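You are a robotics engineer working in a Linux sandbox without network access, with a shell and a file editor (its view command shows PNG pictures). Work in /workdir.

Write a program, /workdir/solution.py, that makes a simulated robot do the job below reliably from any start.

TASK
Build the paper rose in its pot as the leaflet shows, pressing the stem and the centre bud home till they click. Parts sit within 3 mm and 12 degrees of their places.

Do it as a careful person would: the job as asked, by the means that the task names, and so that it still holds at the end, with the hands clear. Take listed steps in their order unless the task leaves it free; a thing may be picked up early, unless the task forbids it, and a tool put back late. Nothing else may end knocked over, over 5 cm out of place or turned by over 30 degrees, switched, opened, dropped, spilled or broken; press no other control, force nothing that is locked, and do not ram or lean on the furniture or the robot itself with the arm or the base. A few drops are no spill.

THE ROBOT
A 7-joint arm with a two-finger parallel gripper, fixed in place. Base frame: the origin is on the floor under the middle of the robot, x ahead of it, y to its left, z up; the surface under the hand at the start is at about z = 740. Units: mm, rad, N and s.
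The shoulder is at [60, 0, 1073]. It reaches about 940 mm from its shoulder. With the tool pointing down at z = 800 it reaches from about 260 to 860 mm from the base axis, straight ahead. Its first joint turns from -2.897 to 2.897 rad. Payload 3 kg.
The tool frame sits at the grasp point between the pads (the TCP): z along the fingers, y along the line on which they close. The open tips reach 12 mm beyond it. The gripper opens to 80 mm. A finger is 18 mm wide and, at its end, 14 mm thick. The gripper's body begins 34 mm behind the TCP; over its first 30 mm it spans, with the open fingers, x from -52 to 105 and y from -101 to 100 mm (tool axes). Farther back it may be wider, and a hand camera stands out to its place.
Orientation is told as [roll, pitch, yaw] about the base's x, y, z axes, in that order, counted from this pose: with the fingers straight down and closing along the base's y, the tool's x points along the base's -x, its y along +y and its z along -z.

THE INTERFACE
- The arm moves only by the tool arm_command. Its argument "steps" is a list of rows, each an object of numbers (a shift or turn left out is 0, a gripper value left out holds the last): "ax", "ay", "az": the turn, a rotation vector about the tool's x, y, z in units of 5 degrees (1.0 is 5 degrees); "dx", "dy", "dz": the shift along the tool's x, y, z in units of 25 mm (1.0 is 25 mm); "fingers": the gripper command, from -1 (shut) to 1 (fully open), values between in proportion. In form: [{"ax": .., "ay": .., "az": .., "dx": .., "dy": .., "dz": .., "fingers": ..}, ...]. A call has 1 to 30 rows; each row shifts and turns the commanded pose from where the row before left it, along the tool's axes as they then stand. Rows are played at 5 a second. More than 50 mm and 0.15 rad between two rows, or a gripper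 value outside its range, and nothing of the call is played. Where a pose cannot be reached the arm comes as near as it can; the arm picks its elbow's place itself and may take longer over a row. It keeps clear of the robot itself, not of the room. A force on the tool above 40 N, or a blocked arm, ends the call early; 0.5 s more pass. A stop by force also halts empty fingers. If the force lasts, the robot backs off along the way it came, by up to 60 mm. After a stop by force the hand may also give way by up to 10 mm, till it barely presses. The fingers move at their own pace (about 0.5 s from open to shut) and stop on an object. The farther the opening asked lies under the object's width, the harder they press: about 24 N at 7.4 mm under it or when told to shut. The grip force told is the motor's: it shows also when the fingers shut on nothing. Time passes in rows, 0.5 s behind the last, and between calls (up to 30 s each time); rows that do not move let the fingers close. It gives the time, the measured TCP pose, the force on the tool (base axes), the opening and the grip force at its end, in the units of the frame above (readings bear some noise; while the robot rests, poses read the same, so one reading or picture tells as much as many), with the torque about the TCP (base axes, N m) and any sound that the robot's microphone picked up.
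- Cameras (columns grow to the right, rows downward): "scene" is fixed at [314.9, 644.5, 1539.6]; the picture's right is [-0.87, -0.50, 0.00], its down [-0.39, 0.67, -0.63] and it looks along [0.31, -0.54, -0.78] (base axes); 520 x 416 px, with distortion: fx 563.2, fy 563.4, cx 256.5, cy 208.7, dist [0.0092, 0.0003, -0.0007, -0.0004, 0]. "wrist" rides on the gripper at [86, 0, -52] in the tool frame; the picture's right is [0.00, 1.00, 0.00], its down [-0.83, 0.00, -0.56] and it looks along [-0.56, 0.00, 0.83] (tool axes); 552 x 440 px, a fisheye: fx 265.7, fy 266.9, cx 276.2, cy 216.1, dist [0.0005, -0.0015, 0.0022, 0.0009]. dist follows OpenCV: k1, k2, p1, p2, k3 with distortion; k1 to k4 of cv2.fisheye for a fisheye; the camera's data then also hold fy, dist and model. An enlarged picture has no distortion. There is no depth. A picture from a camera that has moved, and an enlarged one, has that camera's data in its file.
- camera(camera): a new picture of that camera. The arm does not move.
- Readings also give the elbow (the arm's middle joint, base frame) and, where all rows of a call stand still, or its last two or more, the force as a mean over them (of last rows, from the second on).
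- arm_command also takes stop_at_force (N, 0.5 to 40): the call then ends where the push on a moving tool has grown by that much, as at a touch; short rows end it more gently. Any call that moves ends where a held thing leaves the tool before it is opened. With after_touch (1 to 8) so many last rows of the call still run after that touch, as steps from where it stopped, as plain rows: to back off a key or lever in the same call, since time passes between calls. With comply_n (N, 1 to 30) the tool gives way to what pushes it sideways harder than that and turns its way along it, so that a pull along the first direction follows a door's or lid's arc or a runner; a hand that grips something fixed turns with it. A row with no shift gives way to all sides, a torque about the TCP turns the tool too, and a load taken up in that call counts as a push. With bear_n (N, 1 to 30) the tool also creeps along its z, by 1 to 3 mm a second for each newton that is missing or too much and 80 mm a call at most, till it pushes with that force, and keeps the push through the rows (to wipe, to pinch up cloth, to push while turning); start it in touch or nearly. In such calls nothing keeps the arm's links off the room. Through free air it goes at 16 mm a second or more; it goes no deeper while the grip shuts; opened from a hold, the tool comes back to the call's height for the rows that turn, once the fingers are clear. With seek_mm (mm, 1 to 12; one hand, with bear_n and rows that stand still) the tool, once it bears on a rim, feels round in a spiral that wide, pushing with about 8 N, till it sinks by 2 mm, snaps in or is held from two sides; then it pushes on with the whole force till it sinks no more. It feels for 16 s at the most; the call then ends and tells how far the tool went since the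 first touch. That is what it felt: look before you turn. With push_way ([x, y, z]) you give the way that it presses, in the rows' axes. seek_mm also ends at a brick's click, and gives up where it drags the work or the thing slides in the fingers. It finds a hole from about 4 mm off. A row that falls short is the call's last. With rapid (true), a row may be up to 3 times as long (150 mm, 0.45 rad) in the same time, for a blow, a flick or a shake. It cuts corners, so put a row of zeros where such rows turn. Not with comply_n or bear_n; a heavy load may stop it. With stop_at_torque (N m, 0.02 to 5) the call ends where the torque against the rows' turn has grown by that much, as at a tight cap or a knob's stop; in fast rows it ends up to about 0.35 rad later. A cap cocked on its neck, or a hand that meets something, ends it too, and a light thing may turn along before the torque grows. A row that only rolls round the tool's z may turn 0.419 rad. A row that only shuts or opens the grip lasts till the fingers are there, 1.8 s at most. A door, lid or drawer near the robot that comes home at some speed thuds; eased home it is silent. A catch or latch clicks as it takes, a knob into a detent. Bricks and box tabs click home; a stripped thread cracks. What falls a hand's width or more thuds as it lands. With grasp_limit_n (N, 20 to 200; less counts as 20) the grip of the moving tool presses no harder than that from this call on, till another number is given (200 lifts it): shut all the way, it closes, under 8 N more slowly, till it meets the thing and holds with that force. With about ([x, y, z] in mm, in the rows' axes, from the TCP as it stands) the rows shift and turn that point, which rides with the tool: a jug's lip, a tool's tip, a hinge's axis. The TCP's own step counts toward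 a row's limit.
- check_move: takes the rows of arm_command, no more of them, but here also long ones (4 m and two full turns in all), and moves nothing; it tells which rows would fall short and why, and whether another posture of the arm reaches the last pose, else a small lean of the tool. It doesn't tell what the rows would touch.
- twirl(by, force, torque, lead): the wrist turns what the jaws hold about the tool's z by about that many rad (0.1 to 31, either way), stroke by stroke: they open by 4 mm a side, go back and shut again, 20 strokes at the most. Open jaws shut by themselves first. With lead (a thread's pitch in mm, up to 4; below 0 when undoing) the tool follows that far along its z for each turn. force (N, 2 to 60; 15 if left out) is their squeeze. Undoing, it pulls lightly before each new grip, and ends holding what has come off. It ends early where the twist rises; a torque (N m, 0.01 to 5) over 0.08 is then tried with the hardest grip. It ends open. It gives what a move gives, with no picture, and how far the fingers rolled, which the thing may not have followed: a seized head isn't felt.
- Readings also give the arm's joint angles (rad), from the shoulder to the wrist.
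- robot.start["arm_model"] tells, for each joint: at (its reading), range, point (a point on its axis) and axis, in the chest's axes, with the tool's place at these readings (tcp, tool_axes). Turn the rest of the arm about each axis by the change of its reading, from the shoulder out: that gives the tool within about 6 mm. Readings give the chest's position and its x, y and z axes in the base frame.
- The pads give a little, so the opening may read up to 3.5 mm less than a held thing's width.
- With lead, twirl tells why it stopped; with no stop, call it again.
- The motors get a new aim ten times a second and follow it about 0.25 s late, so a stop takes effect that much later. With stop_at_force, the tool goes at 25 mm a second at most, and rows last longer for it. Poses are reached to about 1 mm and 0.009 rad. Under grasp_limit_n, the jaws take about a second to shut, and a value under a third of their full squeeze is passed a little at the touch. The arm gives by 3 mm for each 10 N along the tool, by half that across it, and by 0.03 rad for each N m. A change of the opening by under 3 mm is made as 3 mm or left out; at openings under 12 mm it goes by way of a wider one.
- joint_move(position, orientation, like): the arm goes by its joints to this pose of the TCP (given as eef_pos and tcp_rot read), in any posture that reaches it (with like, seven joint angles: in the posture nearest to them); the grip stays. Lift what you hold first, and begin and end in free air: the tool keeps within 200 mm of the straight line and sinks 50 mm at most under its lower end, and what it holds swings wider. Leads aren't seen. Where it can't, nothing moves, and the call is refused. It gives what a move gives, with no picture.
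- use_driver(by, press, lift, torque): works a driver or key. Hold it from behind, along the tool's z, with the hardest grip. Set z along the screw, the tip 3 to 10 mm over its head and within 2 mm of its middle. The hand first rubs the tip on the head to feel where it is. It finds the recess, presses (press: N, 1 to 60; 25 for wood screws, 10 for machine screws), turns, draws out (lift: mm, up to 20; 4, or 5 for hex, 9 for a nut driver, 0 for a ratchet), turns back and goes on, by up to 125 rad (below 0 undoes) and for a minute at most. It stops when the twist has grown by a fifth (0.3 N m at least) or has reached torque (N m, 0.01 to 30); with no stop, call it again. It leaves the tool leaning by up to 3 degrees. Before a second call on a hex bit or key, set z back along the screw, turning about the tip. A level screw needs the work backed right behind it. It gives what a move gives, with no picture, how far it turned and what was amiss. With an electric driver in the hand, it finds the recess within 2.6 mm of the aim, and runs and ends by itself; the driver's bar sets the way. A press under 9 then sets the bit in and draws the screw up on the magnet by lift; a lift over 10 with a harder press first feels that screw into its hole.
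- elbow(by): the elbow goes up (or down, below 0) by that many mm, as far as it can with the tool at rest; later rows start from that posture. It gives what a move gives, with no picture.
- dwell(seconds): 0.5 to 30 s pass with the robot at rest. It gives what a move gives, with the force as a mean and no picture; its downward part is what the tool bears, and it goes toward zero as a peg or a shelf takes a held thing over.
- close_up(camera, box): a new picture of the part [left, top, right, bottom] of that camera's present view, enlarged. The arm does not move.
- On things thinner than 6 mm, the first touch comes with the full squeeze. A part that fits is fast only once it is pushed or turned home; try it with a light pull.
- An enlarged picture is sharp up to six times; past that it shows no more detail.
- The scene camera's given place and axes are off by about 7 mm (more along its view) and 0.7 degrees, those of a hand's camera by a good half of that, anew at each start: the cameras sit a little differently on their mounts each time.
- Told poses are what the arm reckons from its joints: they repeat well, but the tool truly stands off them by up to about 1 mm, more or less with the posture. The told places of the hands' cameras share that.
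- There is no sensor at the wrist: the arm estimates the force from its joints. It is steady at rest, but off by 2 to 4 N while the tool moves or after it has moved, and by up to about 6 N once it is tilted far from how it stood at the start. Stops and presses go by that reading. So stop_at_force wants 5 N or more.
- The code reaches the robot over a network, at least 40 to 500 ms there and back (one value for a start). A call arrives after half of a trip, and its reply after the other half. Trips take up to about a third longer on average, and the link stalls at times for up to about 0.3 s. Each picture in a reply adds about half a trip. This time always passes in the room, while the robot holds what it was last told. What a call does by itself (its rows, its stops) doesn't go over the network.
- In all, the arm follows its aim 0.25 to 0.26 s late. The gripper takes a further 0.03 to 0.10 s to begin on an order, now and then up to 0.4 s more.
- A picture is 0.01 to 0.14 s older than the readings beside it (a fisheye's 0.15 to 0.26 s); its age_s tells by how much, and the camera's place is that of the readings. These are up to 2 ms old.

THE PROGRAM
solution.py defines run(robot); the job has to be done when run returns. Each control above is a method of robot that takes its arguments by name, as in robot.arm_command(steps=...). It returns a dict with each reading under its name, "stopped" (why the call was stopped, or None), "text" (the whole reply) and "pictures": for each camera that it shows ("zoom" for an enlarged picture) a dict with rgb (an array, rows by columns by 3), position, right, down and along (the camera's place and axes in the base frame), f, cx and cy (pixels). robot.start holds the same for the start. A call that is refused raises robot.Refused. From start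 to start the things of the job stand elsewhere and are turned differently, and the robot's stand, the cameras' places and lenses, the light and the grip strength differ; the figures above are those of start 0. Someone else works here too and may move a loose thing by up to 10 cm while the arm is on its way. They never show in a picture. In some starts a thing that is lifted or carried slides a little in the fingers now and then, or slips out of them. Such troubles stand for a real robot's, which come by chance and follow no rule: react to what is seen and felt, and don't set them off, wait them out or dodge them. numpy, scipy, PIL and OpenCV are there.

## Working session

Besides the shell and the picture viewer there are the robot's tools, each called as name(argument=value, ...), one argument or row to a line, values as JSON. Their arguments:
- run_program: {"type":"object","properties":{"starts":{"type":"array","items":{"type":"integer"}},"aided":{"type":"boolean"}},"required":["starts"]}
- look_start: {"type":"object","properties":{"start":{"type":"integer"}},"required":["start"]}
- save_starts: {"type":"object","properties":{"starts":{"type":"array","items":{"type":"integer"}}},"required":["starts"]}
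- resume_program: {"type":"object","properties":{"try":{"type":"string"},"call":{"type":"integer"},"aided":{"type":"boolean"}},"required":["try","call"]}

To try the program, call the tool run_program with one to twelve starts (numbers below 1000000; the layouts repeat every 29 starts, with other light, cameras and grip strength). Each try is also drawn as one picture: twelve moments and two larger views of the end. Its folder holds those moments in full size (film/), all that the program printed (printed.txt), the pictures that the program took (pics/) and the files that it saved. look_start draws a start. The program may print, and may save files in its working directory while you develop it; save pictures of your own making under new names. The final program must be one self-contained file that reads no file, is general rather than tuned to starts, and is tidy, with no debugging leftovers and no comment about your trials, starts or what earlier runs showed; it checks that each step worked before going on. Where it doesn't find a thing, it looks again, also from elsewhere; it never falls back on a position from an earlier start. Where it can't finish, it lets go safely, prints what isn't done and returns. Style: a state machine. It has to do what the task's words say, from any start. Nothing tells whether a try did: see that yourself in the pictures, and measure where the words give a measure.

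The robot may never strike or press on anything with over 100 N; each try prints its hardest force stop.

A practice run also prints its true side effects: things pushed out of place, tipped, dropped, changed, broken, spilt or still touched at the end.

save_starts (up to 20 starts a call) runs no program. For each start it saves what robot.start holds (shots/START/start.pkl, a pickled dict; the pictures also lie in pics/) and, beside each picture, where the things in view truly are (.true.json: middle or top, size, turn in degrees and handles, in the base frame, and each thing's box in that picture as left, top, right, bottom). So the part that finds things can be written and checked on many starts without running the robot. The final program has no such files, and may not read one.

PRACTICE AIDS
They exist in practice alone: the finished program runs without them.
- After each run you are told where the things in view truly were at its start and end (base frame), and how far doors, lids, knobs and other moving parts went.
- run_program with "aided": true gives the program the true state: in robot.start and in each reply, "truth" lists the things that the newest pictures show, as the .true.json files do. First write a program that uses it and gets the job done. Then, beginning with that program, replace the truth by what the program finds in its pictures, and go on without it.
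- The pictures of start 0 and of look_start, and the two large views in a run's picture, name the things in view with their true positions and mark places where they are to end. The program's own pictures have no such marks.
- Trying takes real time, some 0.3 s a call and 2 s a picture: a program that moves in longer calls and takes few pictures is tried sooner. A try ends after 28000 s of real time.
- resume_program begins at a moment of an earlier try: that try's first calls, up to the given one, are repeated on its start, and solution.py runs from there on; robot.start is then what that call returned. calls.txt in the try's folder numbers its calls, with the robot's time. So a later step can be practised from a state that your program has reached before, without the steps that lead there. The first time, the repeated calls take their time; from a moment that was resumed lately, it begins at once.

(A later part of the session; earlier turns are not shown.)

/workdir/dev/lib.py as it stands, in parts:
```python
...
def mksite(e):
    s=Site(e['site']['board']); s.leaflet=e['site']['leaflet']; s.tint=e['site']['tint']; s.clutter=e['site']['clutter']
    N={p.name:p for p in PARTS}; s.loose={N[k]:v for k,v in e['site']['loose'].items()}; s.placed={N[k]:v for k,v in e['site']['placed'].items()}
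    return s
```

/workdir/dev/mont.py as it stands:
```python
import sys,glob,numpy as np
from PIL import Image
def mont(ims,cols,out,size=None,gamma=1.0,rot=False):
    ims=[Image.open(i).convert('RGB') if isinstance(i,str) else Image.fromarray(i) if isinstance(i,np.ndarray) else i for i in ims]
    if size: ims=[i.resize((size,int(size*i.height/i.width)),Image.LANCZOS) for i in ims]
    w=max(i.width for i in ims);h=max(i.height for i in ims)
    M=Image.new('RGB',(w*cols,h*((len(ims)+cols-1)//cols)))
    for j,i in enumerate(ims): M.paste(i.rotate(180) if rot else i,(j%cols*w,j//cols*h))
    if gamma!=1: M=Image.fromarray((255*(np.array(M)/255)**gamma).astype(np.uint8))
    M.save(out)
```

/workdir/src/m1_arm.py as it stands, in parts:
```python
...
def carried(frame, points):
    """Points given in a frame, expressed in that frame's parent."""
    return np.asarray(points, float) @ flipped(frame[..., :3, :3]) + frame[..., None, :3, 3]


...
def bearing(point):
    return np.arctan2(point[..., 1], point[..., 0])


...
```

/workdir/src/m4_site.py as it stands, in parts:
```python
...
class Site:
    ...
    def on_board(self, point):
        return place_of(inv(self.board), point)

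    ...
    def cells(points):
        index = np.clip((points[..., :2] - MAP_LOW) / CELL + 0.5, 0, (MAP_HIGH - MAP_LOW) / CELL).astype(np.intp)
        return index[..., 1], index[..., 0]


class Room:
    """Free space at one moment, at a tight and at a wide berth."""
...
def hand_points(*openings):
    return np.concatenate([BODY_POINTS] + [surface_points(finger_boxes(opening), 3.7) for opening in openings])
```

```bash
cd /workdir; cat src/m3_fit.py src/m2_shapes.py
```

```text
# ---------------------------------------------------------------- fitting shapes to enlarged pictures

CONTRASTS = np.array([[1 / 3, 1 / 3, 1 / 3], [1.3, -1.3, 0], [-0.65, -0.65, 1.3]], np.float32).T


def depths(view, pixels, triangles):
    """The depth of the first of the triangles (camera frame) at each pixel; huge where there is none."""
    rays = np.c_[(pixels - view.centre) / view.focus, np.ones(len(pixels))]
    duals = np.cross(np.roll(triangles, -1, 1), np.roll(triangles, -2, 1))
    duals /= (duals[:, 0] * triangles[:, 0]).sum(1)[:, None, None] + 1e-9
    a, b, c = rays @ duals.transpose(1, 2, 0)
    return 1 / np.where((a >= 0) & (b >= 0) & (c >= 0), a + b + c, 0).max(1, initial=1e-9)


class Outline:
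    """Points on the edges that a shape shows in a view: their places, pixels, normals and weights."""

    def __init__(self, shape, frame, view, spacing=9):
        seen_from = inv(view.camera) @ frame
        corners = carried(seen_from, shape.corners)
        facing = (shape.normals @ seen_from[:3, :3].T * corners[shape.triangles[:, 0]]).sum(1) > 0
        one, other = shape.sides.T
        chosen = np.flatnonzero(((one == other) | (facing[one] != facing[other]) | shape.creased) & shape.clean)
        ends = view.pixels(corners)[shape.edges[chosen]]
        runs = ends[:, 1] - ends[:, 0]
        marks = np.r_[0, np.cumsum(norm(runs, axis=1))]
        steps = np.linspace(0, len(chosen), int(min(marks[-1] / spacing, 900)) + 2)
        steps = np.interp(steps * marks[-1] / len(chosen), marks, np.arange(len(marks)))[1:-1]
        index = steps.astype(int)
        start, end = corners[shape.edges[chosen[index]]].transpose(1, 0, 2)
        local = start + (end - start) * (steps - index)[:, None]
        pixels, depth = view.pixels(local), local[:, 2]
        normals = runs[index] @ [[0, -1], [1, 0]] / norm(runs[index], axis=1, keepdims=True)

        far, near = -np.sort([-depths(view, pixels + side * normals, corners[shape.triangles])
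                              for side in (1.2, -1.2)], 0)
        keep = (near > depth - 1.2) | ((far > depth + 1.5) & (near > depth - 4))
        keep &= (far > depth + 3) | shape.creased[chosen[index]]
        keep &= ((pixels > 6) & (pixels < view.size - 6)).all(1) & (depth > 10)
        for side in (4, -4):
            keep &= depths(view, pixels + side * normals, view.blockers) > depth
        self.local, self.pixels, self.normals = local[keep], pixels[keep], normals[keep]
        self.weights = np.where(far[keep] > 1e8, 1, 0.36)
        self.scale = view.focus[0] / max(place_of(seen_from, shape.middle)[2], 10)

    def best_shift(self, view, reach):
        """The shift in pixels, up to `reach` mm, that lays the outline best on the picture's edges."""
        n = int(reach * self.scale / 2) + 1
        maps = np.pad(view.edge_maps, ((0, 0), (n, n), (n, n)))
        ways = np.round(bearing(self.normals) * 8 / np.pi).astype(int) % 8
        votes = np.zeros((2 * n + 1, 2 * n + 1))
        for way, (x, y) in zip(ways, np.round(self.pixels / 2).astype(int)):
            votes += maps[way, y:y + 2 * n + 1, x:x + 2 * n + 1]
        shifts = np.stack(np.meshgrid(*[np.arange(-n, n + 1)] * 2), -1).reshape(-1, 2)
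        return 2.0 * shifts[np.argmax(votes.ravel() * (1 - 0.15 * (shifts ** 2).sum(1) / n ** 2))]

    def nearest_edges(self, view, spread):
        """How far along its normal each point finds an edge (pixels), and how sure that is (0 to 1)."""
        offsets = np.arange(-2.5 * spread - 1, 2.5 * spread + 1.1, 0.5)
        lines = self.pixels[:, None] + self.normals[:, None] * offsets[:, None]
        along = self.normals[:, None] @ [[0, 1], [-1, 0]]
        profile = sum(sampled(view.smooth, lines + k * along) for k in (-3, -1.5, 0, 1.5, 3)) / 5
        slope = 2 * ndimage.gaussian_filter1d(profile, 2, axis=1, order=1)
        steep = norm(slope @ CONTRASTS, axis=2)
        contrast = norm(slope / (ndimage.gaussian_filter1d(profile, 4, axis=1) + 12) @ CONTRASTS, axis=2)
        peak = (steep[:, 1:-1] >= steep[:, :-2]) & (steep[:, 1:-1] > steep[:, 2:])
        sure = peak * (contrast / (contrast + 0.04))[:, 1:-1] ** 2
        i, k = np.arange(len(sure)), (sure * np.exp(-0.5 * (offsets[1:-1] / spread) ** 2)).argmax(1)
        a, b, c = steep[i, k], steep[i, k + 1], steep[i, k + 2]
        return offsets[k + 1] + np.clip(0.25 * (a - c) / np.minimum(a - 2 * b + c, -1e-9), -0.5, 0.5), sure[i, k]


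class Fit:
    """The pose of a shape that best explains the edges in some views.

    `doubt` tells how far the first guess may be off: three shifts of the point at height `pivot` on
    the shape's axis, then three turns, in the axes in which the cameras' poses are given. With
    `mount_doubt` the camera's place on the hand is corrected too. `quality` is the share of the
    outline that lies on edges, in the worst view.
    """

    def __init__(self, shape, guess, views, doubt, pivot=None, reach=4.0, mount_doubt=(1e-6,) * 6,
                 spreads=(None, 8, 6, 4, 3, 2, 2)):
        self.shape, self.guess, self.views = shape, guess, views
        self.pivot = place_of(guess, shape.middle if pivot is None else pivot * UP)
        self.doubt = np.r_[doubt, mount_doubt, np.full(3 * len(views), 0.25 if len(views) > 1 else 1e-6)]
        self.change = np.zeros(len(self.doubt))
        self.quality = 0.0
        for spread in spreads:
            if not self.improve(spread, reach):
                self.quality = 0.0
                break

    @property
    def frame(self):
        rotation = turn(self.change[3:6])
        return pose(rotation, self.pivot + self.change[:3] - rotation @ self.pivot) @ self.guess

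    @property
    def correction(self):
        return pose(turn(self.change[9:12]), self.change[6:9])

    def improve(self, spread, reach):
        """One round of finding edges and moving the shape to them; False if too little of it shows."""
        rows, errors, weights, shares = [], [], [], []
        for number, view in enumerate(self.views):
            own = slice(12 + 3 * number, 15 + 3 * number)
            view = view.moved_to(shifted(view.camera @ self.correction, self.change[own]))
            outline = Outline(self.shape, self.frame, view)
            if len(outline.weights) < 12:
                return False
            if spread:
                offsets, sure = outline.nearest_edges(view, spread)
            else:
                offsets, sure = outline.normals @ outline.best_shift(view, reach), 1
            local, normals = outline.local, outline.normals
            slopes = np.c_[normals, -(normals * local[:, :2]).sum(1) / local[:, 2]]
            outer = slopes @ view.camera[:3, :3].T
            levers = carried(view.camera, local) - self.pivot - self.change[:3]
            row = np.zeros((len(local), len(self.doubt)))
            row[:, :12] = np.c_[outer, np.cross(levers, outer), -slopes, -np.cross(local, slopes)]
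            row[:, own] = -outer
            rows.append(row)
            errors.append(offsets * local[:, 2] / view.focus[0])
            weights.append(outline.weights * sure)
            on_edge = np.minimum(sure / 0.3, 1) * np.exp(-0.5 * (errors[-1] / 0.35) ** 2)
            shares.append(np.average(on_edge, weights=outline.weights))
        self.quality = min(shares)
        rows, errors, weights = np.concatenate(rows), np.concatenate(errors), np.concatenate(weights) / 0.4 ** 2
        step = np.zeros(len(self.doubt))
        for _ in range(6):
            trust = weights / (1 + ((errors - rows @ step) / (0.07 * (spread or 100))) ** 2)
            normal = rows.T @ (rows * trust[:, None]) + np.diag(self.doubt ** -2)
            step = np.linalg.solve(normal, rows.T @ (trust * errors) - self.change / self.doubt ** 2)
        self.change = self.change + step
        return True


def own_colour(part, view, tint):
    """Which pixels of an enlarged view have the part's colour, and how bright each pixel is."""
    red, blue, light = colours(cv2.GaussianBlur(view.rgb, (0, 0), 1.2 if part is SPRIG else 2), tint)
    return colour_mask(part.colour, red, blue) & ~view.taken, light


def likeliest_spot(part, views, tint, spots):
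    """That one of the spots round which the views show most of the part's colour."""
    shares = []
    for view in views:
        blur = 0.4 * part.shape.radius * view.scale_at(spots[0])
        share = ndimage.gaussian_filter(own_colour(part, view, tint)[0].astype(np.float32), blur, mode="constant")
        shares.append(sampled(share, view.pixels(view.local(spots[None]))))
    return spots[np.prod(shares, 0).argmax()]


def silhouette(part, view, tint, target, shade):
    """The patch of the part's colour that an enlarged view shows at the target, or None.
    What is darker than most of it by more than `shade` (a logarithm) is left out."""
    (mask, light), scale = own_colour(part, view, tint), view.scale_at(target)
    near = norm(np.indices(view.size).T - view.pixels(view.local(target)), axis=-1) < part.shape.radius * scale
    if (mask & near).any():
        mask &= light > np.percentile(light[mask & near], 75) - shade
    if part is SPRIG:
        labels, count = ndimage.label(ndimage.distance_transform_edt(~mask) < 2.5 * scale)
    else:
        thinnest = 0.5 if part is CALYX else 1.6
        core = ndimage.distance_transform_edt(mask) > thinnest * scale
        labels, count = ndimage.label(ndimage.distance_transform_edt(~core) < thinnest * scale + 1)
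    areas = np.bincount(labels[near & mask], minlength=count + 1)[1:]
    if not count or areas.max() < 100 * scale ** 2:
        return None
    return ndimage.binary_fill_holes(mask & (labels == areas.argmax() + 1))


def all_rotations(period, count=300):
    """Rotations spread evenly over all that look different; the first ones stand upright."""
    index = np.arange(count)
    leans = np.arccos(1 - 2 * index / (count - 1))[:, None] * yawed(2.39996 * index)[..., 0]
    return (turn(leans)[:, None] @ yawed(np.arange(0, max(period, 0.1) - 1e-6, rad(9)))).reshape(-1, 3, 3)


def matched_frames(part, views, masks, target):
    """Poses of the part in all rotations, each laid on the silhouettes, and its misfit in mm."""
    rotations, ways = all_rotations(part.period), yawed(np.arange(24) * np.pi / 12)[:, :2, 0]
    frames = pose(rotations, target - rotations @ part.shape.middle)
    corners = part.shape.corners[abs(norm(part.shape.corners[:, :2], axis=1) - BORE) > 0.01].astype(np.float32)
    rims = [cv2.convexHull(cv2.findNonZero(mask.astype(np.uint8)))[:, 0] for mask in masks]
    for _ in range(3):
        rows, errors, shown = [], [], []
        for view, rim in zip(views, rims):
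            pixels = view.pixels(carried((inv(view.camera) @ frames).astype(np.float32), corners))
            outmost = rim[(rim @ ways.T).argmax(0)]
            scale = view.scale_at(target)
            slopes = np.c_[ways, -(ways * (outmost - view.centre) / view.focus).sum(1)]
            rows.append(slopes @ view.camera[:3, :3].T)
            errors.append(((outmost * ways).sum(1) - (ways @ flipped(pixels)).max(2)) / scale)
            shown.append((pixels, scale))
        errors = np.concatenate(errors, 1)
        frames = shifted(frames, errors @ np.linalg.pinv(np.concatenate(rows)).T)
    misfit = abs(errors).mean(1)
    for mask, (pixels, scale) in zip(masks, shown):
        outside = sampled(ndimage.distance_transform_edt(~mask).astype(np.float32), pixels) / scale
        misfit += 3 * outside.mean(1) / len(masks)
    return frames, misfit


def difference(part, a, b):
    """The angle between poses of a part, up to its symmetry."""
    lean, yaw = lean_and_yaw(flipped(a[..., :3, :3]) @ b[..., :3, :3])
    return np.hypot(norm(lean, axis=-1), wrapped(yaw, part.period) if part.period else 0)


def roughness(frame, views, height):
    """How strong the edges are that the views show at that height of the part's axis."""
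    spots = carried(frame, np.array(list(product((-2.5, 0, 2.5), repeat=3))) + height * UP)[None]
    return np.mean([sampled(view.edge_maps.max(0), view.pixels(view.local(spots)) / 2).mean() for view in views])


def loose_pose(part, views, tint, target, levels, perches):
    """The fit of a loose part to two views, or None. It is likely to rest between those two levels,
    or else in about one of the poses `perches`."""

    def floating(frames):
        lowest = (frames[..., 2, :3] @ part.shape.corners.T).min(-1) + frames[..., 2, 3]
        return np.clip(np.maximum(levels[0] - lowest, lowest - levels[1]) - 1.5, 0, 5)

    def merit(fit):
        frills = roughness(fit.frame, views, 24) - roughness(fit.frame, views, 9) if part is BUD else 0
        return fit.quality - 0.02 * floating(fit.frame) + frills

    doubt = [3, 3, 3, 0.2, 0.2, 0.2]
    fits = [Fit(part.shape, perch, views, [5, 5, 3, 0.15, 0.15, 0.2], reach=10) for perch in perches]
    for yaw, level in product(np.arange(0, part.period - 0.01, rad(18)), set(levels)):
        upright = pose(yawed(yaw), np.r_[target[:2], level])
        fits.append(Fit(part.shape, upright, views, [6, 6, 1, 0.05, 0.05, 0.2], reach=12))
    for shade in (0.55, 9, 0.3) if part.colour == "white" else (9, 0.55):
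        masks = [silhouette(part, view, tint, target, shade) for view in views]
        if any(mask is None for mask in masks):
            continue
        frames, misfit = matched_frames(part, views, masks, target)
        misfit += 0.1 * floating(frames)
        for _ in range(7):
            frame = frames[misfit.argmin()]
            misfit[difference(part, frame, frames) < rad(20)] = np.inf
            fits.append(Fit(part.shape, frame, views, doubt, spreads=(12, 8, 6, 4, 3, 2, 2)))
        if max(fit.quality for fit in fits) > part.clear_fit:
            break
    return max(fits, key=merit, default=None)


# ---------------------------------------------------------------- shapes

BORE = 3.35     # the radius of the hole by which a part goes on the stem


def sheet(points, closed=False):
    """Corners and triangles of a grid of points, closed into a tube if asked."""
    rows, columns = points.shape[:2]
    i, j = np.meshgrid(np.arange(rows - 1), np.arange(columns - (not closed)), indexing="ij")
    k = (j + 1) % columns
    quads = np.stack([i * columns + j, i * columns + k, (i + 1) * columns + k, (i + 1) * columns + j], -1)
    quads = quads.reshape(-1, 4)
    return points.reshape(-1, 3), np.r_[quads[:, [0, 1, 2]], quads[:, [0, 2, 3]]]


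def joined(meshes):
    starts = np.cumsum([0] + [len(corners) for corners, _ in meshes])
    return (np.concatenate([corners for corners, _ in meshes]),
            np.concatenate([triangles + start for (_, triangles), start in zip(meshes, starts)]))


def lathe(profile, count=20):
    angle = np.arange(count) * 2 * np.pi / count
    r, z = np.array(profile, float).T[..., None]
    return sheet(np.stack([r * np.cos(angle), r * np.sin(angle), z + 0 * angle], -1), closed=True)


def around(mesh, count):
    return [(mesh[0] @ yawed(k * 2 * np.pi / count).T, mesh[1]) for k in range(count)]


def box_mesh(low, high):
    corners = np.array(list(product(*zip(low, high))), float)
    quads = np.array([[0, 1, 3, 2], [4, 6, 7, 5], [0, 4, 5, 1], [2, 3, 7, 6], [0, 2, 6, 4], [1, 5, 7, 3]])
    return corners, np.r_[quads[:, [0, 1, 2]], quads[:, [0, 2, 3]]]


def leaf(inner, outer, low, high, arch, width, bulge, count):
    along, across = np.linspace(0, 1, count)[:, None], np.array([-1.0, 0.0, 1.0])
    x = inner + (outer - inner) * along + 0 * across
    y = width * np.sin(np.pi * (0.02 + 0.975 * along) ** bulge) * across
    return sheet(np.stack([x, y, low + (high - low) * along + 4 * arch * along * (1 - along) + 0 * across], -1))


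def cup(rim, disc, round2, round4, skew, flat, flare, span, belly, waist, foot, top):
    """Five overlapping petals round a disc with a hole."""
    u, v = np.linspace(-1, 1, 9), np.array([0, 0.2, 0.45, 0.75, 1])[:, None]
    z = foot + (top - round2 * u ** 2 - round4 * u ** 4 - foot) * v
    h = (z - foot) / (top - foot)
    r = disc + (rim - disc) * h * (1 + (1 - h) * (belly + waist * (1 - 2 * h)))
    r = r + v ** 0.5 * (skew * u + flat * u ** 2) + v ** 4 * flare * u ** 2
    petal = sheet(np.stack([r * np.cos(u * span), r * np.sin(u * span), z], -1))
    return around(petal, 5) + [lathe([(BORE, 0), (disc, 0), (disc, 2.5), (BORE, 2.5), (BORE, 0)])]


def tube(profile):
    """A turned part with a hole for the stem."""
    return lathe([(BORE, 0)] + profile + [(BORE, profile[-1][1]), (BORE, 0)])


def finger_boxes(opening):
    """The fingers in the tool frame, each as the box of its tip and that of its wider root."""
    boxes = []
    for side in (-1, 1):
        for half, near, far, back, front in ((9, 0, 14.5, -7, 12), (10.5, 4, 27, -36, -7)):
            left, right = sorted(side * (opening / 2 + y) for y in (near, far))
            boxes.append(((-half, left, back), (half, right, front)))
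    return boxes


HAND_BOXES = [((-32, -102, -100), (32, 102, -35)),      # body
              ((-52, -17, -90), (-32, 17, -43)),        # connector
              ((32, -15, -100), (105, 15, -56)),        # camera boom
              ((72, -17, -56), (90, 17, -44)),          # lens
              ((-50, -50, -270), (50, 50, -100))]       # wrist


def surface_points(boxes, spacing):
    points = []
    for low, high in boxes:
        grid = np.stack(np.meshgrid(*[np.linspace(a, b, int(np.ceil((b - a) / spacing)) + 1)
                                      for a, b in zip(low, high)]), -1).reshape(-1, 3)
        points.append(grid[((grid == low) | (grid == high)).any(1)])
    return np.concatenate(points)


class Shape:
    """A mesh with its edges. Only those between the `matched` heights are looked for in pictures."""

    def __init__(self, meshes, matched=(-np.inf, np.inf)):
        self.corners, self.triangles = joined(meshes)
        faces = {}
        for face, (a, b, c) in enumerate(self.triangles.tolist()):
            for edge in ((a, b), (b, c), (c, a)):
                faces.setdefault(tuple(sorted(edge)), []).append(face)
        self.edges = np.array(list(faces))
        self.sides = np.array([(pair[0], pair[-1]) for pair in faces.values()])
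        heights = self.corners[self.edges, 2]
        self.clean = ((heights >= matched[0]) & (heights <= matched[1])).all(1)
        a, b, c = self.corners[self.triangles].transpose(1, 0, 2)
        self.normals = np.cross(b - a, c - a)
        areas = norm(self.normals, axis=1) + 1e-12
        self.normals /= areas[:, None]
        self.creased = (self.normals[self.sides[:, 0]] * self.normals[self.sides[:, 1]]).sum(1) < 0.75
        self.middle = np.array([0, 0, (self.corners[:, 2].min() + self.corners[:, 2].max()) / 2])
        self.radius = norm(self.corners - self.middle, axis=1).max()
        random = np.random.default_rng(0)
        chosen = random.choice(len(areas), 1500, p=areas / areas.sum())
        self.points = (random.dirichlet([1, 1, 1], 1500)[..., None] * self.corners[self.triangles[chosen]]).sum(1)
        self.points = np.r_[self.corners, self.points]

    def mesh_at(self, frame):
        return carried(frame, self.corners), self.triangles


@dataclass(eq=False)
class Part:
    name: str
    shape: Shape
    colour: str
    size: tuple             # length and breadth of its outline from above
    seat: float             # height of its base over the pot's rim when it is in place
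    width: float            # across the place where it is gripped
    grip: tuple             # that place, with the fingers closing along y
    floor: float            # the fingers stay this far over its base
    period: float = 0       # the turn after which it looks the same; 0 if any does
    phase: float = 0        # yaw of a petal or leaf from the board's long side when it is in place
    pinch: float = 20       # the jaws are asked to close this far under its width; less where it dents or twists
    lifts: tuple = ()       # heights on its axis, with their widths, at which it can also be lifted
    clear_fit: float = 0.8  # the quality of a fit that leaves no doubt


def layer(name, colour, size, seat, width, floor, phase, pinch, *petal):
    return Part(name + " petal layer", Shape(cup(*petal)), colour, size, seat, width, (0, 0, 21), floor, FIFTH,
                phase, pinch, ((16, width),), 0.63)


FIFTH = 2 * np.pi / 5
STEM_LENGTH, STEM_TOP, BUD_LENGTH = 98, 74, 32
STEM_MESH = lathe([(0.01, 0), (2.3, 0), (3, 1), (3, 72), (3, 97), (2.3, 98), (0.01, 98)], 16)
STEM_TIP = Shape([STEM_MESH], matched=(70, 99))
STEM = Part("stem", Shape([STEM_MESH]), "green", (100, 8), STEM_TOP - STEM_LENGTH, 6, (0, 0, 91), 70,
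            lifts=((30, 6), (50, 6), (70, 6)))
SPRIG = Part("leaf sprig", Shape(around(leaf(4.86, 44, 8.2, 24.4, 0.8, 12, 0.83, 9), 2)
                                 + [tube([(6.5, 0), (6.5, 29.8)])]),
             "green", (88, 25), 0, 13, (0, 0, 27), 10, np.pi, lifts=((4, 13),))
CALYX = Part("calyx", Shape(around(leaf(9, 21.26, 18.64, 12.95, 0.26, 4, 0.85, 7), 5)
                            + [tube([(6.56, 0), (7, 7.63), (10.46, 16.72), (10.46, 19.7)])]),
             "green", (39, 35), 30, 41, (6.2, 0, 13), 2, FIFTH, pinch=7, lifts=((3, 14),))
LAYERS = [
    layer("white", "white", (62, 59), 50, 61, 9, 0, 7.4,
          30.81, 15.04, 4.44, 2.87, 0.29, 0.46, 0.84, 0.71, 1.03, 0.5, -0.59, 22.87),
    layer("cream", "cream", (55, 51), 53, 52, 10, FIFTH / 2, 6.4,
          26.55, 12.89, 3.59, 4.75, 0.33, 0.42, 0.88, 0.72, 0.99, 0.48, -0.55, 22.76),
    layer("pale pink", "pink", (47, 43), 56, 44, 11, 0, 6.4,
          22.46, 10.83, 4.79, 2.45, 0.34, 0.07, 1.49, 0.7, 0.98, 0.84, 0.36, 22.98),
    layer("deep pink", "magenta", (40, 36), 59, 35.5, 12.5, FIFTH / 2, 6,
          18.22, 8.73, 3.87, 4.57, 0.21, 0.23, 1.63, 0.73, 0.92, 1.12, 0.59, 22.77),
    layer("red", "red", (31, 27), 62, 27.5, 14, 0, 6.5,
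          13.94, 6.67, 2.83, 5.75, 0.32, 0.14, 1.58, 0.75, 0.74, 1.08, 1.18, 22.88)]
BUD_PROFILE = [(BORE, 9), (BORE, 0), (5.6, 0), (7.5, 4.95), (8.3, 11.1), (7.7, 18.5), (6, 18.6), (8, 21), (7.3, 25.5),
               (4.5, 30.5), (0.01, 30.5)]
BUD = Part("centre bud", Shape([lathe(BUD_PROFILE)], matched=(0, 18.55)), "red", (31, 18), 65, 17, (0, 0, 25), 16,
           lifts=((7, 17), (15, 17)))
PARTS = [STEM, SPRIG, CALYX] + LAYERS + [BUD]

POT = Shape([lathe([(37, -40), (43, -6.4), (45.9, -6.4), (45.9, 0.6), (42.2, 0.6), (42, -1.1), (5.5, -1.1), (3.3, -3.4),
                    (3.3, -20)], 40)])
TABLE_TOP, BOARD_SIZE, BOARD_THICKNESS, POT_HEIGHT = 740, np.array([600, 260]), 9, 50
POT_ON_BOARD, HOLDER_ON_BOARD = np.array([0, 40, POT_HEIGHT]), np.array([-105, 70, 0])
PEGS_ON_BOARD = [(-205, 58, 0), (125, 58, 0), (225, 58, 0), (-215, -50, 0), (-115, -50, 0), (30, -70, 0),
                 (125, -50, 0), (225, -50, 0)]
```

```bash
cd /workdir; cat src/m1_arm.py; cat dev/spy.py dev/sab3.py
```

```text
"""Builds the paper rose in its pot, as the leaflet shows.

The program is a state machine (class Builder). It finds the board, the pot and the parts in its
pictures, fits a model of each part's shape to enlarged views, plans a grasp that is clear both
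where the part lies and over the stem, measures the part in the hand, threads it on and checks its
seat. Units are mm, rad, N and s. A pose is a 4 x 4 matrix; many functions take stacks of them.
"""
from copy import copy
from dataclasses import dataclass
from functools import cached_property
from itertools import product

import cv2
import numpy as np
from numpy import radians as rad
from numpy.linalg import inv, norm
from scipy import ndimage
from scipy.optimize import linear_sum_assignment
from scipy.spatial.transform import Rotation


class Setback(Exception):
    """A step did not work; the state machine tries again another way."""


# ---------------------------------------------------------------- geometry

UP = np.array([0.0, 0.0, 1.0])
HAND_DOWN = np.diag([-1.0, 1.0, -1.0])


def turn(vector):
    vector = np.array(vector, float)
    return Rotation.from_rotvec(vector.reshape(-1, 3)).as_matrix().reshape(vector.shape + (3,))


def turn_vector(rotation):
    flat = np.array(rotation).reshape(-1, 3, 3)
    return Rotation.from_matrix(flat).as_rotvec().reshape(rotation.shape[:-1])


def yawed(angle):
    return turn(np.multiply.outer(angle, UP))


def flipped(matrix):
    return np.swapaxes(matrix, -1, -2)


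def pose(rotation=np.eye(3), place=(0, 0, 0)):
    rotation, place = np.asarray(rotation), np.asarray(place, float)
    result = np.zeros(np.broadcast_shapes(rotation.shape[:-2], place.shape[:-1]) + (4, 4))
    result[..., :3, :3], result[..., :3, 3], result[..., 3, 3] = rotation, place, 1
    return result


def shifted(frame, shift):
    return pose(place=shift) @ frame


def carried(frame, points):
    """Points given in a frame, expressed in that frame's parent."""
    return np.asarray(points, float) @ flipped(frame[..., :3, :3]) + frame[..., None, :3, 3]


def place_of(frame, point):
    return frame[..., :3, :3] @ np.asarray(point, float) + frame[..., :3, 3]


def wrapped(angle, period=2 * np.pi):
    return (angle + period / 2) % period - period / 2


def angle_between(a, b):
    return norm(turn_vector(flipped(a[..., :3, :3]) @ b[..., :3, :3]), axis=-1)


def lean_and_yaw(rotation):
    """Splits a rotation into a yaw and the level turn vector that then leans the z axis."""
    axis = np.cross(UP, rotation[..., 2]) + [1e-12, 0, 0]
    size = norm(axis, axis=-1, keepdims=True)
    lean = axis / size * np.arctan2(size, rotation[..., 2:, 2])
    rest = flipped(turn(lean)) @ rotation
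    return lean, np.arctan2(rest[..., 1, 0], rest[..., 0, 0])


def tilt_of(frame):
    return np.arccos(np.clip(frame[..., 2, 2], -1, 1))


def tool_tilt(tool):
    return np.pi - tilt_of(tool)


def bearing(point):
    return np.arctan2(point[..., 1], point[..., 0])


def tool_coordinates(tool):
    """Place, lean and yaw of the tool, the yaw counted within the range of the wrist."""
    lean, yaw = lean_and_yaw(tool[..., :3, :3] @ HAND_DOWN)
    middle = bearing(tool[..., :3, 3]) + np.pi / 4
    return np.concatenate([tool[..., :3, 3], lean, (middle + wrapped(yaw - middle))[..., None]], -1)


def between(start, end, step=36.0):
    """Tool poses from just after start to end, at most one row apart."""
    a, b = tool_coordinates(start), tool_coordinates(end)
    if angle_between(start, end) < 0.3:
        b[6] = a[6] + wrapped(b[6] - a[6])
    turning = norm(b[3:6] - a[3:6]) + abs(b[6] - a[6])
    count = int(np.ceil(max(norm(b[:3] - a[:3]) / step, turning / 0.14, 1)))
    c = a + np.arange(1, count + 1)[:, None] / count * (b - a)
    return pose(turn(c[:, 3:6]) @ yawed(c[:, 6]) @ HAND_DOWN, c[:, :3])


# ---------------------------------------------------------------- the arm

class Arm:
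    """Moves the tool through poses and keeps the latest readings."""

    def __init__(self, robot):
        self.robot = robot
        self.model = {key: np.array(value, float) for key, value in robot.start["arm_model"].items()}
        self.chest = np.array(robot.start["chest position"], float)
        self.clicked = False
        self.read(robot.start)
        self.aim = self.tool.copy()
        self.resting = True

    def read(self, reply):
        rotation = Rotation.from_euler("xyz", reply["tcp_rot"]).as_matrix() @ HAND_DOWN
        self.tool = pose(rotation, reply["eef_pos"])
        self.width, self.squeeze = reply["width"], reply["grip_force"]
        self.joints = np.array(reply["joint angles"])
        self.clicked |= "snap" in reply["text"] or "click" in reply["text"]
        self.resting = False
        return reply

    def rows(self, poses):
        steps = inv(np.concatenate([self.aim[None], poses[:-1]])) @ poses
        turns = np.degrees(turn_vector(steps[:, :3, :3])) / 5
        turns[norm(turns, axis=1) < 1e-3] = 0
        names = ("ax", "ay", "az", "dx", "dy", "dz")
        return [dict(zip(names, row)) for row in np.c_[turns, steps[:, :3, 3] / 25].tolist()]

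    def follow(self, poses, **options):
        """Plays the poses as rows; returns True if a touch ended the move."""
        for first in range(0, len(poses), 30):
            part, start = poses[first:first + 30], self.aim
            reply = self.read(self.robot.arm_command(steps=self.rows(part), **options))
            self.aim = part[-1].copy()
            stopped = str(reply["stopped"] or "")
            if stopped or "out of reach" in reply["text"]:
                straight = angle_between(start, self.aim) < 1e-3
                self.aim = pose(start[:3, :3], self.tool[:3, 3]) if straight else self.tool.copy()
                if "force" in stopped and "stop_at_force" in options:
                    return True
                raise Setback("a move ended early: " + (stopped or "out of reach"))
        return False

    def move(self, goal, step=36.0):
        self.follow(between(self.aim, goal, step))

    def feel(self, goal, force, step=1.0):
        """Creeps straight to the goal; returns True if it met that force on the way."""
        return self.follow(between(self.aim, goal, step), stop_at_force=force)

    def swing(self, goal, posture):
        """Goes to the goal by the joints, in stages short enough to be direct, and arrives in that posture."""
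        stages = np.linspace(self.joints, posture, int(abs(posture - self.joints).max() / 1.3) + 2)[1:]
        for tool, joints in zip(np.r_[self.kinematics(stages)[0][:-1], goal[None]], stages):
            angles = Rotation.from_matrix(tool[:3, :3] @ HAND_DOWN).as_euler("xyz")
            reply = self.read(self.robot.joint_move(position=tool[:3, 3].tolist(), orientation=angles.tolist(),
                                                    like=joints.tolist()))
            self.aim = tool.copy()
            if reply["stopped"]:
                raise Setback(f"a move ended early: {reply['stopped']}")

    def settle(self):
        if not self.resting:
            self.read(self.robot.dwell(seconds=0.5))
            self.resting = True

    def move_exactly(self, goal):
        """Goes to the goal, then takes out most of the error with which it landed."""
        self.move(goal, 15)
        for _ in range(3):
            self.settle()
            error = goal[:3, 3] - self.tool[:3, 3]
            if norm(error[:2]) < 0.35:
                break
            self.move(shifted(self.aim, 0.7 * error))

    def set_opening(self, width, **options):
        row = {"fingers": float(np.clip(width / 40 - 1, -1, 1))}
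        self.read(self.robot.arm_command(steps=[row], **options))

    def is_holding(self):
        return self.width > 3 and self.squeeze > 2.5

    def can_follow(self, poses):
        """Asks the robot whether every pose of a path from the present one is in reach."""
        if not len(poses):
            return True
        picks = np.unique(np.linspace(0, len(poses) - 1, 30).round().astype(int))
        try:
            return "fall short" not in self.robot.check_move(steps=self.rows(poses[picks]))["text"]
        except self.robot.Refused:
            return False

    def kinematics(self, joints):
        """Tool poses, Jacobians (turns weighted as 200 mm a rad) and joint places for rows of joint angles."""
        frame, axes, points = pose(place=np.tile(self.chest, (len(joints), 1))), [], []
        for axis, point, change in zip(self.model["axis"], self.model["point"], (joints - self.model["at"]).T):
            axes.append(frame[:, :3, :3] @ axis)
            points.append(place_of(frame, point))
            rotation = turn(np.outer(change, axis))
            frame = frame @ pose(rotation, point - rotation @ point)
        tool = frame @ pose(self.model["tool_axes"].T, self.model["tcp"])
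        axes, points = np.stack(axes, 1), np.stack(points, 1)
        return tool, flipped(np.concatenate([np.cross(axes, tool[:, None, :3, 3] - points), 200 * axes], 2)), points

    def postures(self, tools, like=None):
        """Joint angles for each pose, with the elbow up or else near those given, and how awkward they are:
        0 if easy, infinite if the pose is out of reach or the forearm too near the table."""
        low, high = self.model["range"].T + [[0.1], [-0.1]]
        low[3] = 0.68
        joints = np.tile([0, 0.3, 0, 1.6, 0, 0.5, 0] if like is None else like, (len(tools), 1))
        if like is None:
            joints[:, 0] = bearing(tools[:, :3, 3])
            joints[:, 6] = np.clip(joints[:, 0] - tool_coordinates(tools)[:, 6], low[6], high[6])
        ease = np.array([1, 1, 0.05, 1, 1, 1, 1])
        for _ in range(24):
            tool, jacobian, points = self.kinematics(joints)
            twist = turn_vector(tools[:, :3, :3] @ flipped(tool[:, :3, :3]))
            error = np.c_[tools[:, :3, 3] - tool[:, :3, 3], 200 * twist]
            free = flipped(jacobian * ease)
            step = (free @ np.linalg.solve(jacobian @ free + 60 * np.eye(6), error[..., None]))[..., 0]
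            step /= np.maximum(1, abs(step).max(1, keepdims=True) / 0.35)
            joints = np.clip(joints + step, low, high)
        room = np.minimum(joints - low, high - joints).min(1)
        forearm = points[:, 3:6, 2].min(1) - TABLE_TOP
        cost = 30 * np.maximum(0, 0.3 - room) + 15 * abs(joints[:, 2]) + 0.3 * np.maximum(0, 150 - forearm)
        return joints, np.where((norm(error, axis=1) < 1.5) & (forearm > 115), cost, np.inf)

    def strain(self, tools):
        return self.postures(tools)[1] if len(tools) else np.zeros(0)


# ---------------------------------------------------------------- the cameras

class View:
    """A picture with its camera's pose and lens."""

    def __init__(self, picture):
        u, _, vt = np.linalg.svd(np.array([picture["right"], picture["down"], picture["along"]]).T)
        self.told = pose(u @ vt, picture["position"])
        self.camera = self.told
        self.rgb = np.asarray(picture["rgb"])
        self.size = np.array(self.rgb.shape[1::-1])
        self.focus = np.array([picture["f"], picture.get("fy", picture["f"])])
        self.centre = np.array([picture["cx"], picture["cy"]])
        self.fisheye = picture["dist"] if picture.get("model") == "fisheye" else None
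        self.blockers = np.zeros((0, 3, 3))
        self.taken = np.False_

    @cached_property
    def smooth(self):
        return cv2.GaussianBlur(self.rgb.astype(np.float32), (0, 0), 0.8)

    @cached_property
    def edge_maps(self):
        """The strength of edges in eight directions, at half the picture's size."""
        small = cv2.pyrDown(self.smooth)
        level = cv2.GaussianBlur(small, (0, 0), 2) + 12
        down, right = [slope / level @ CONTRASTS for slope in np.gradient(small, axis=(0, 1))]
        contrast = np.array([norm(right * np.cos(way) + down * np.sin(way), axis=-1)
                             for way in np.arange(8) * np.pi / 8])
        return ndimage.gaussian_filter((contrast / (contrast + 0.06)) ** 2, (0, 0.7, 0.7))

    def behind(self, mesh):
        """The same picture, with a mesh that may hide things in it."""
        view = copy(self)
        view.blockers = np.r_[self.blockers, self.local(mesh[0])[mesh[1]]]
        return view

    def covered(self, triangles, margin):
        """The pixels that triangles in the camera's own frame cover, with a margin round them."""
        image = np.zeros(self.size[::-1], np.uint8)
        for corners in self.pixels(triangles).round().astype(np.int32):
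            cv2.fillConvexPoly(image, corners, 1)
            cv2.polylines(image, [corners], True, 1, 2 * margin + 1)
        return image > 0

    def apart_from(self, mesh):
        """The same picture, in which the colour of a mesh is not to be taken for another thing's."""
        view = copy(self)
        view.taken = self.covered(self.local(mesh[0])[mesh[1]], 4)
        return view

    def scale_at(self, point):
        """Pixels to the mm at that point."""
        return self.focus[0] / self.local(point)[2]

    def moved_to(self, camera):
        """The same picture, taken as seen from that pose."""
        view = copy(self)
        view.camera = camera
        return view

    def pixels(self, points):
        """The pixels of points that are given in the camera's own frame."""
        if self.fisheye is None:
            return self.centre + self.focus * points[..., :2] / np.maximum(points[..., 2:], 1e-3)
        side = norm(points[..., :2], axis=-1, keepdims=True) + 1e-9
        angle = np.arctan2(side, points[..., 2:])
        angle = angle * (1 + sum(k * angle ** (2 * i + 2) for i, k in enumerate(self.fisheye)))
        return self.centre + self.focus * angle * points[..., :2] / side

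    def local(self, points):
        return (points - self.camera[:3, 3]) @ self.camera[:3, :3]


def sampled(image, pixels):
    pixels = pixels.astype(np.float32)
    return cv2.remap(image, pixels[..., 0], pixels[..., 1], cv2.INTER_LINEAR, borderMode=cv2.BORDER_REPLICATE)


class Eye:
    """The wrist camera."""

    def __init__(self, arm):
        self.arm = arm
        self.lens = View(arm.robot.start["pictures"]["wrist"])
        self.mounts = [inv(arm.tool) @ self.lens.told]
        self.correction = np.eye(4)

    @property
    def mount(self):
        """The camera's pose in the tool frame, from all readings so far and the calibration."""
        mean = np.mean(self.mounts, 0)
        u, _, vt = np.linalg.svd(mean[:3, :3])
        return pose(u @ vt, mean[:3, 3]) @ self.correction

    def view(self, picture):
        view = View(picture)
        self.mounts.append(inv(self.arm.tool) @ view.told)
        view.camera = view.told @ self.correction
        corners, triangles = joined([box_mesh(*box) for box in finger_boxes(self.arm.width)])
        return view.behind((carried(self.arm.tool, corners), triangles))

    def wide(self):
        self.arm.settle()
        return self.view(self.arm.robot.camera(camera="wrist")["pictures"]["wrist"])

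    def zoom(self, point, radius):
        """An enlarged picture of the ball of that radius round the point."""
        self.arm.settle()
        local = place_of(inv(self.arm.tool @ self.mount), point)
        half = max(radius / norm(local) * self.lens.focus[0], 40)
        middle = np.clip(self.lens.pixels(local), half, self.lens.size - half)
        box = np.r_[middle - half, middle + half].clip(0, np.tile(self.lens.size, 2))
        return self.view(self.arm.robot.close_up(camera="wrist", box=box.tolist())["pictures"]["zoom"])


# ---- development wrapper
import pickle, time, traceback
_Fit = Fit
JOINTS = []; LOG = []; FITS = []; TRUTH = {}; NOW = [0, 0]; B = []
class Fit(_Fit):
    def __init__(s, *a, **k):
        _Fit.__init__(s, *a, **k); s.args = (a[3:], k); s.truth = dict(TRUTH); s.tool = B[0].arm.tool.copy(); FITS.append(s)
def _name(shape): return next((n for n, v in [(p.name, p.shape) for p in PARTS] + [('tip', STEM_TIP), ('pot', POT)] if v is shape), 'rose')
def _view(v): return {k: x for k, x in v.__dict__.items() if k not in ('smooth', 'edge_maps')}
def run(robot):
    out = open('trace.txt', 'w')
    class Spy:
        def __getattr__(s, n):
            a = getattr(robot, n)
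            if n in ('start', 'Refused'): return a
            def f(**k):
                r = a(**k); NOW[1] += 1
                if 't' in r: NOW[0] = r['t']
                if 'joint angles' in r: JOINTS.append((NOW[1], r['joint angles'], r['eef_pos'], r['tcp_rot'], r.get('width'), r.get('force'), {t['name']: (t.get('centre'), t.get('yaw')) for t in r.get('truth', []) or []}))
                for t in r.get('truth', []) or []: TRUTH[t['name']] = t
                if n == 'joint_move' and max(abs(np.array(r['joint angles']) - k['like'])) > .25: out.write('      call %d swing off %s\n' % (NOW[1], (np.array(r['joint angles']) - k['like']).round(1)))
                if n == 'arm_command' and ((r.get('stopped') and 'as was asked' not in r['text']) or 'heard' in r['text'] or 'reach' in r['text']):
                    out.write('      call %d %s z%.1f %s\n' % (NOW[1], {a: b for a, b in k.items() if a != 'steps'}, r['eef_pos'][2], [l[:110] for l in r['text'].split('\n') if 'stopped' in l or 'heard' in l or 'reach' in l]))
                if n == 'check_move' and 'fall short' in r['text']: out.write('      check: %s\n' % r['text'][:200].replace('\n', ' '))
                return r
            return f
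    b = Builder(Spy()); B.append(b); feel = b.arm.feel
    def felt(goal, force, step=1.0):
        r = feel(goal, force, step)
        if b.hold is not None and b.goal is not None and norm((b.goal - b.arm.tool @ b.hold)[:2, 3]) < 9:
            d = (b.arm.tool @ b.hold - b.goal)[:3, 3]; e = yawed(bearing((b.arm.tool @ b.eye.mount - b.goal)[:3, 3])).T @ d
            out.write('      feel %s %s\n' % (r, e.round(1)))
        return r
    b.arm.feel = felt
    def wrap(name):
        m = getattr(b, name)
        def f():
            del FITS[:]; t0 = time.process_time(); c0 = NOW[1]; res = 'EXC'
            try:
                r = m(); res = ''; return r
            except Exception as e:
                res = 'SETBACK %s' % e; raise
            finally:
                fits = FITS[:] if name not in ('locate', 'calibrate') else sorted(FITS, key=lambda f: -f.quality)[:1]
                out.write('%d t%.0f %s %s cpu%.1f w%.1f/%.0f tilt%+.0f %s %s\n' % (c0, NOW[0], name, b.part.name[:5], time.process_time() - t0, b.arm.width, b.arm.squeeze, np.degrees(tool_tilt(b.arm.tool)) * np.sign(b.arm.tool[2, 0]),
                    ' '.join('[%s q%.2f %s %s]' % (_name(f.shape)[:3], f.quality, ','.join('%.1f' % x for x in f.change[:3]), ','.join('%.0f' % x for x in np.degrees(f.change[3:6]))) for f in fits[:9]), res)); out.flush()
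                LOG.append(dict(state=name, part=b.part.name, call=c0, res=res, truth=dict(TRUTH), tool=b.arm.tool.copy(), hold=b.hold, goal=b.goal, mount=b.eye.mount, width=b.arm.width,
                    site=dict(board=b.site.board, leaflet=b.site.leaflet, tint=b.site.tint, loose={p.name: f for p, f in b.site.loose.items()}, placed={p.name: f for p, f in b.site.placed.items()}, clutter=b.site.clutter),
                    fits=[dict(shape=_name(f.shape), guess=f.guess, frame=f.frame, q=f.quality, args=f.args, truth=f.truth, tool=f.tool, views=[_view(v) for v in f.views]) for f in fits]))
        f.__name__ = name; setattr(b, name, f)
    for name in 'find_board calibrate survey seek locate reach grasp inspect put_down aim thread push_stem release press verify review nudge twist sweep shed recover finish give_up'.split(): wrap(name)
    import builtins; said = []; globals()['print'] = lambda t: said.append(t.replace(' petal layer', '')[:48] if 'Trace' not in t and 'line' not in t else t)
    try: b.run()
    except Exception: print(traceback.format_exc()[-900:])
    builtins.print('; '.join(said)); pickle.dump(LOG, open('log.pkl', 'wb')); pickle.dump(JOINTS, open('joints.pkl', 'wb'))


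# ---- development: lets chosen parts fall near the rose, to practise recovery
_aim3 = Builder.aim; FELL = []
def aim(self):
    r = _aim3(self); part = self.part
    if r != self.thread or FELL.count(part) >= FALL.count(part.name[:2]): return r
    FELL.append(part); rnd = np.random.default_rng(int(self.site.board[0, 3] * 100) + len(FELL) + SEED)
    for _ in range(20):
        off = yawed(rnd.uniform(*np.radians(ARC)))[:, 0] * rnd.uniform(*RANGE)
        if self.pilot.travel(shifted(self.goal @ inv(self.hold), self.site.board[:3, :3] @ off + (CLEAR + (55 if part is STEM else 0)) * UP)): break
    self.arm.set_opening(self.grip.width + GAPE); self.arm.settle(); self.arm.set_opening(0)
    raise Setback("SAB %s" % off[:2].round())
Builder.aim = aim
```

```bash
cd /workdir; ls runs | tail -30; ls runs/044_start10 runs/044_start10/film; grep -n -B14 -A8 "call 516" runs/044_start10/trace.txt | cut -c1-220; cat dev/ed.py; cat dev/lib.py; cat dev/story.py
```

```text
040_start68
040_start69
040_start70
040_start75
041_start100
041_start101
041_start102
041_start103
041_start104
041_start105
041_start106
041_start107
041_start108
041_start109
041_start110
041_start111
042_start103
042_start108
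043_start0
043_start13
043_start21
043_start24
043_start3
043_start5
044_start0
044_start10
044_start18
044_start2
044_start21
044_start25
runs/044_start10:
calls.txt
film
film.png
joints.pkl
log.pkl
pics
printed.txt
solution.py
trace.txt

runs/044_start10/film:
00_0s.png
01_44s.png
02_87s.png
03_187s.png
04_320s.png
05_547s.png
06_746s.png
07_922s.png
08_1135s.png
09_1557s.png
10_1917s.png
11_2257s.png
60-      feel False [-3.3  0.3 -8.8]
61-      feel False [ -3.5   0.5 -18.7]
62-356 t627 thread stem cpu28.6 w4.8/21 tilt-79 [ste q1.00 -0.1,-0.0,-0.0 0,1,0] [ste q1.00 -0.1,-0.0,-0.0 0,1,0] [ste q1.00 0.4,-0.0,0.7 0,9,0] [ste q1.00 -0.7,-0.0,-0.7 -0,-7,0] [ste q0.94 0.6,0.0,-0.8 0,16,0] [ste q0.
63-      call 452 {'stop_at_force': 20} z861.5 ['heard: snap']
64-      feel False [ -5.2   1.4 -22.9]
65-451 t630 push_stem stem cpu0.0 w4.9/21 tilt-80  
66-452 t632 release stem cpu0.1 w13.8/0 tilt-80  
67-454 t643 verify stem cpu0.8 w13.8/0 tilt-0 [tip q0.93 0.3,0.1,-0.7 0,0,-0] 
68-463 t651 locate centr cpu3.4 w13.8/0 tilt+0 [cen q0.90 0.2,0.5,-1.8 -18,-6,2] 
69-472 t661 locate leaf  cpu6.8 w13.8/0 tilt+0 [lea q0.87 1.0,0.2,-0.9 1,11,0] 
70-481 t676 reach leaf  cpu1.1 w20.8/0 tilt+35 [lea q0.92 -0.2,0.2,-0.1 -0,0,-0] 
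71-488 t688 grasp leaf  cpu0.2 w12.7/18 tilt+35 [lea q0.88 0.4,-1.3,0.0 -0,0,-0] 
72-500 t690 inspect leaf  cpu0.2 w12.7/19 tilt+35 [lea q0.89 0.2,-1.3,0.1 -0,-0,-0] 
73-      call 506 swing off [ 0.3  0.  -0.3 -0.  -0.   0.   0. ]
74:      call 516 {} z950.4 ['stopped in row 4: the force on the tool passed its limit at 41 N (the readings are from after the stop); the c']
75-502 t709 aim leaf  cpu1.6 w12.7/18 tilt-70 [tip q0.94 -0.1,0.3,0.3 -0,-0,-0] SETBACK a move ended early: stopped in row 4: the force on the tool passed its limit at 41 N (the readings are from after the stop); the com
76-516 t711 recover leaf  cpu0.1 w12.7/17 tilt-71  
77-518 t712 inspect leaf  cpu0.2 w12.7/18 tilt-71 [lea q0.91 -0.0,-0.1,0.1 -0,-0,0] 
78-520 t719 aim leaf  cpu1.2 w12.4/17 tilt-75 [tip q0.96 -0.2,0.2,0.3 -0,-0,-0] 
79-      feel False [-0.4  0.3  5.4]
80-      feel False [-0.1  0.3 -8.5]
81-528 t740 thread leaf  cpu1.3 w12.0/19 tilt-75 [lea q0.91 0.1,-0.1,0.3 -11,0,-3] [lea q0.92 -0.1,0.0,0.6 -8,-2,-2] [lea q0.92 -0.1,0.0,0.6 -8,-2,-2] SETBACK it has shifted in the hand
82-549 t742 recover leaf  cpu0.1 w12.0/19 tilt-75  
import glob
def sub(p,a,b):
    p=glob.glob('/workdir/src/'+p+'*')[0]; s=open(p).read(); assert s.count(a)==1,(p,a,s.count(a)); open(p,'w').write(s.replace(a,b))
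def swap(p,start,end,new):
    p=glob.glob('/workdir/src/'+p+'*')[0]; s=open(p).read(); assert s.count(start)==1,(p,start,s.count(start)); a=s.index(start); b=s.index(end,a+1); open(p,'w').write(s[:a]+new+s[b:])
import sys,pickle,json,time,glob,os
for _f in sorted(glob.glob('/workdir/src/m[1-6]*.py')): exec(compile(open(_f).read(),_f,'exec'))
from mont import mont
np.set_printoptions(suppress=True,linewidth=200)
def mkview(d):
    v=View.__new__(View); v.__dict__.update(d)
    if 'fingers' in d: v.blockers=d['fingers']
    if 'taken' not in d: v.taken=np.False_
    return v
def logs(pat=('018','019')):
    out={}
    for p in pat:
        for f in glob.glob(f'/workdir/runs/{p}_start*/log.pkl'): out[int(f.split('start')[1].split('/')[0])]=pickle.load(open(f,'rb'))
    return dict(sorted(out.items()))
TN={'stem':'rose stem','calyx':'green calyx'}
def tname(p): return TN.get(p.name,p.name)
class Plot:
    def __init__(s,x0,x1,y0,y1,n=700):
        s.r=(x0,x1,y0,y1); s.n=n; s.im=np.full((n,n,3),255,np.uint8)
        for v in np.arange(-4,4,.25):
            a=s.px(v,v); c=(150,150,150) if v%1==0 else (225,225,225)
            cv2.line(s.im,(a[0],0),(a[0],n),c); cv2.line(s.im,(0,a[1]),(n,a[1]),c); cv2.putText(s.im,'%g'%v,(a[0],n-4),0,.35,(0,0,0)); cv2.putText(s.im,'%g'%v,(0,a[1]),0,.35,(0,0,0))
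    def px(s,x,y): x0,x1,y0,y1=s.r; return int((x-x0)/(x1-x0)*s.n),int((y1-y)/(y1-y0)*s.n)
    def dots(s,q,c,r=3):
        for x,y in np.reshape(q,(-1,2)): cv2.circle(s.im,s.px(x,y),r,c,-1)
COL=dict(zip([p.name for p in PARTS],[(0,0,0),(0,120,0),(0,255,0),(150,150,150),(230,190,0),(255,150,180),(220,0,200),(110,0,0),(255,0,0)]))

def drawn(shape,frame,view,gamma=.7):
    o=Outline(shape,frame,view,7); im=(255*(view.rgb/255)**gamma).astype(np.uint8)
    for a,b in zip(o.pixels,o.weights): cv2.circle(im,tuple(np.round(a*8).astype(int)),10,(0,255,255) if b>.5 else (255,255,0),-1,cv2.LINE_AA,3)
    return im
def label(im,t):
    cv2.putText(im,t,(6,26),0,.9,(255,255,255),2); return im
def mksite(e):
    s=Site(e['site']['board']); s.leaflet=e['site']['leaflet']; s.tint=e['site']['tint']; s.clutter=e['site']['clutter']
    N={p.name:p for p in PARTS}; s.loose={N[k]:v for k,v in e['site']['loose'].items()}; s.placed={N[k]:v for k,v in e['site']['placed'].items()}
    return s
from lib import *
for d in sorted(sum([glob.glob('/workdir/runs/%s_start*'%r) for r in sys.argv[1].split()],[])):
    if len(sys.argv)>2 and d.split('start')[1] not in sys.argv[2:]: continue
    L=pickle.load(open(d+'/log.pkl','rb')); o=d[14:]; on=False
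    for i,e in enumerate(L):
        if e['res'] and not on or 'SAB' in e['res']:
            on=True; p=next(q for q in PARTS if q.name==e['part']); nx=next((x for x in L[i+1:] if x['state'] in('locate','verify','seek')),L[-1]); t=nx['truth'].get(tname(p))
            o+='\n  %d %s %s -> %s t%s:'%(e['call'],p.name[:5],e['res'][8:28],(place_of(inv(e['site']['board']),t['centre'])-[0,40,0]).round(),t.get('tilt')); continue
        if on and e['state'] not in('recover','survey','shed','release'):
            o+=' '+e['state'][:4]+('' if e['part']==p.name else '/'+e['part'][:2])+('!' if e['res'] else '')
            if p.name in e['site']['placed'] and e['state'] in('verify','press'): on=False; o+=' DONE'
    print(o)
```

```bash
cd /workdir/dev; cat > /tmp/a.py <<'E'
from lib import *
d='/workdir/runs/044_start10'
J=pickle.load(open(d+'/joints.pkl','rb')); L=pickle.load(open(d+'/log.pkl','rb'))
e=[x for x in L if x['call']==502][0]; site=mksite(e)
print(site.board[:3,3], site.leaflet, np.degrees(bearing(site.board[:3,0])))
for c,j,p,r,w,f,t in J:
    if 500<=c<=524: print(c,np.round(j,2),site.on_board(p).round(),np.round(r,2),w,f)
room=Room(site)
T=e['tool']; pts=hand_points(13); loc=carried(inv(site.board)@T,pts); g=loc[:,2]-room.tight[site.cells(loc)]; print(g.min(), loc[g.argmin()], pts[g.argmin()])
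E
python /tmp/a.py 2>&1 || PYTHONPATH=. python /tmp/a.py; sed -n 505,520p ../runs/044_start10/calls.txt | cut -c1-250
```

```text
Traceback (most recent call last):
  File "/tmp/a.py", line 1, in <module>
    from lib import *
ModuleNotFoundError: No module named 'lib'
505 697.5 s joint_move
506 699.9 s joint_move
507 701.0 s dwell
508 701.0 s close_up
509 701.2 s check_move
510 702.8 s arm_command
511 703.9 s dwell
512 704.1 s close_up
513 705.8 s arm_command
514 707.2 s joint_move
515 707.3 s check_move
516 708.8 s arm_command
517 709.9 s dwell
518 711.0 s arm_command
519 712.0 s dwell
520 712.1 s close_upTraceback (most recent call last):
  File "/tmp/a.py", line 1, in <module>
    from lib import *
  File "/workdir/dev/lib.py", line 2, in <module>
    for _f in sorted(glob.glob('/workdir/src/m[1-6]*.py')): exec(compile(open(_f).read(),_f,'exec'))
                                                            ~~~~^^^^^^^^^^^^^^^^^^^^^^^^^^^^^^^^^^^^
  File "/workdir/src/m1_arm.py", line 13, in <module>
    import cv2
ModuleNotFoundError: No module named 'cv2'
```

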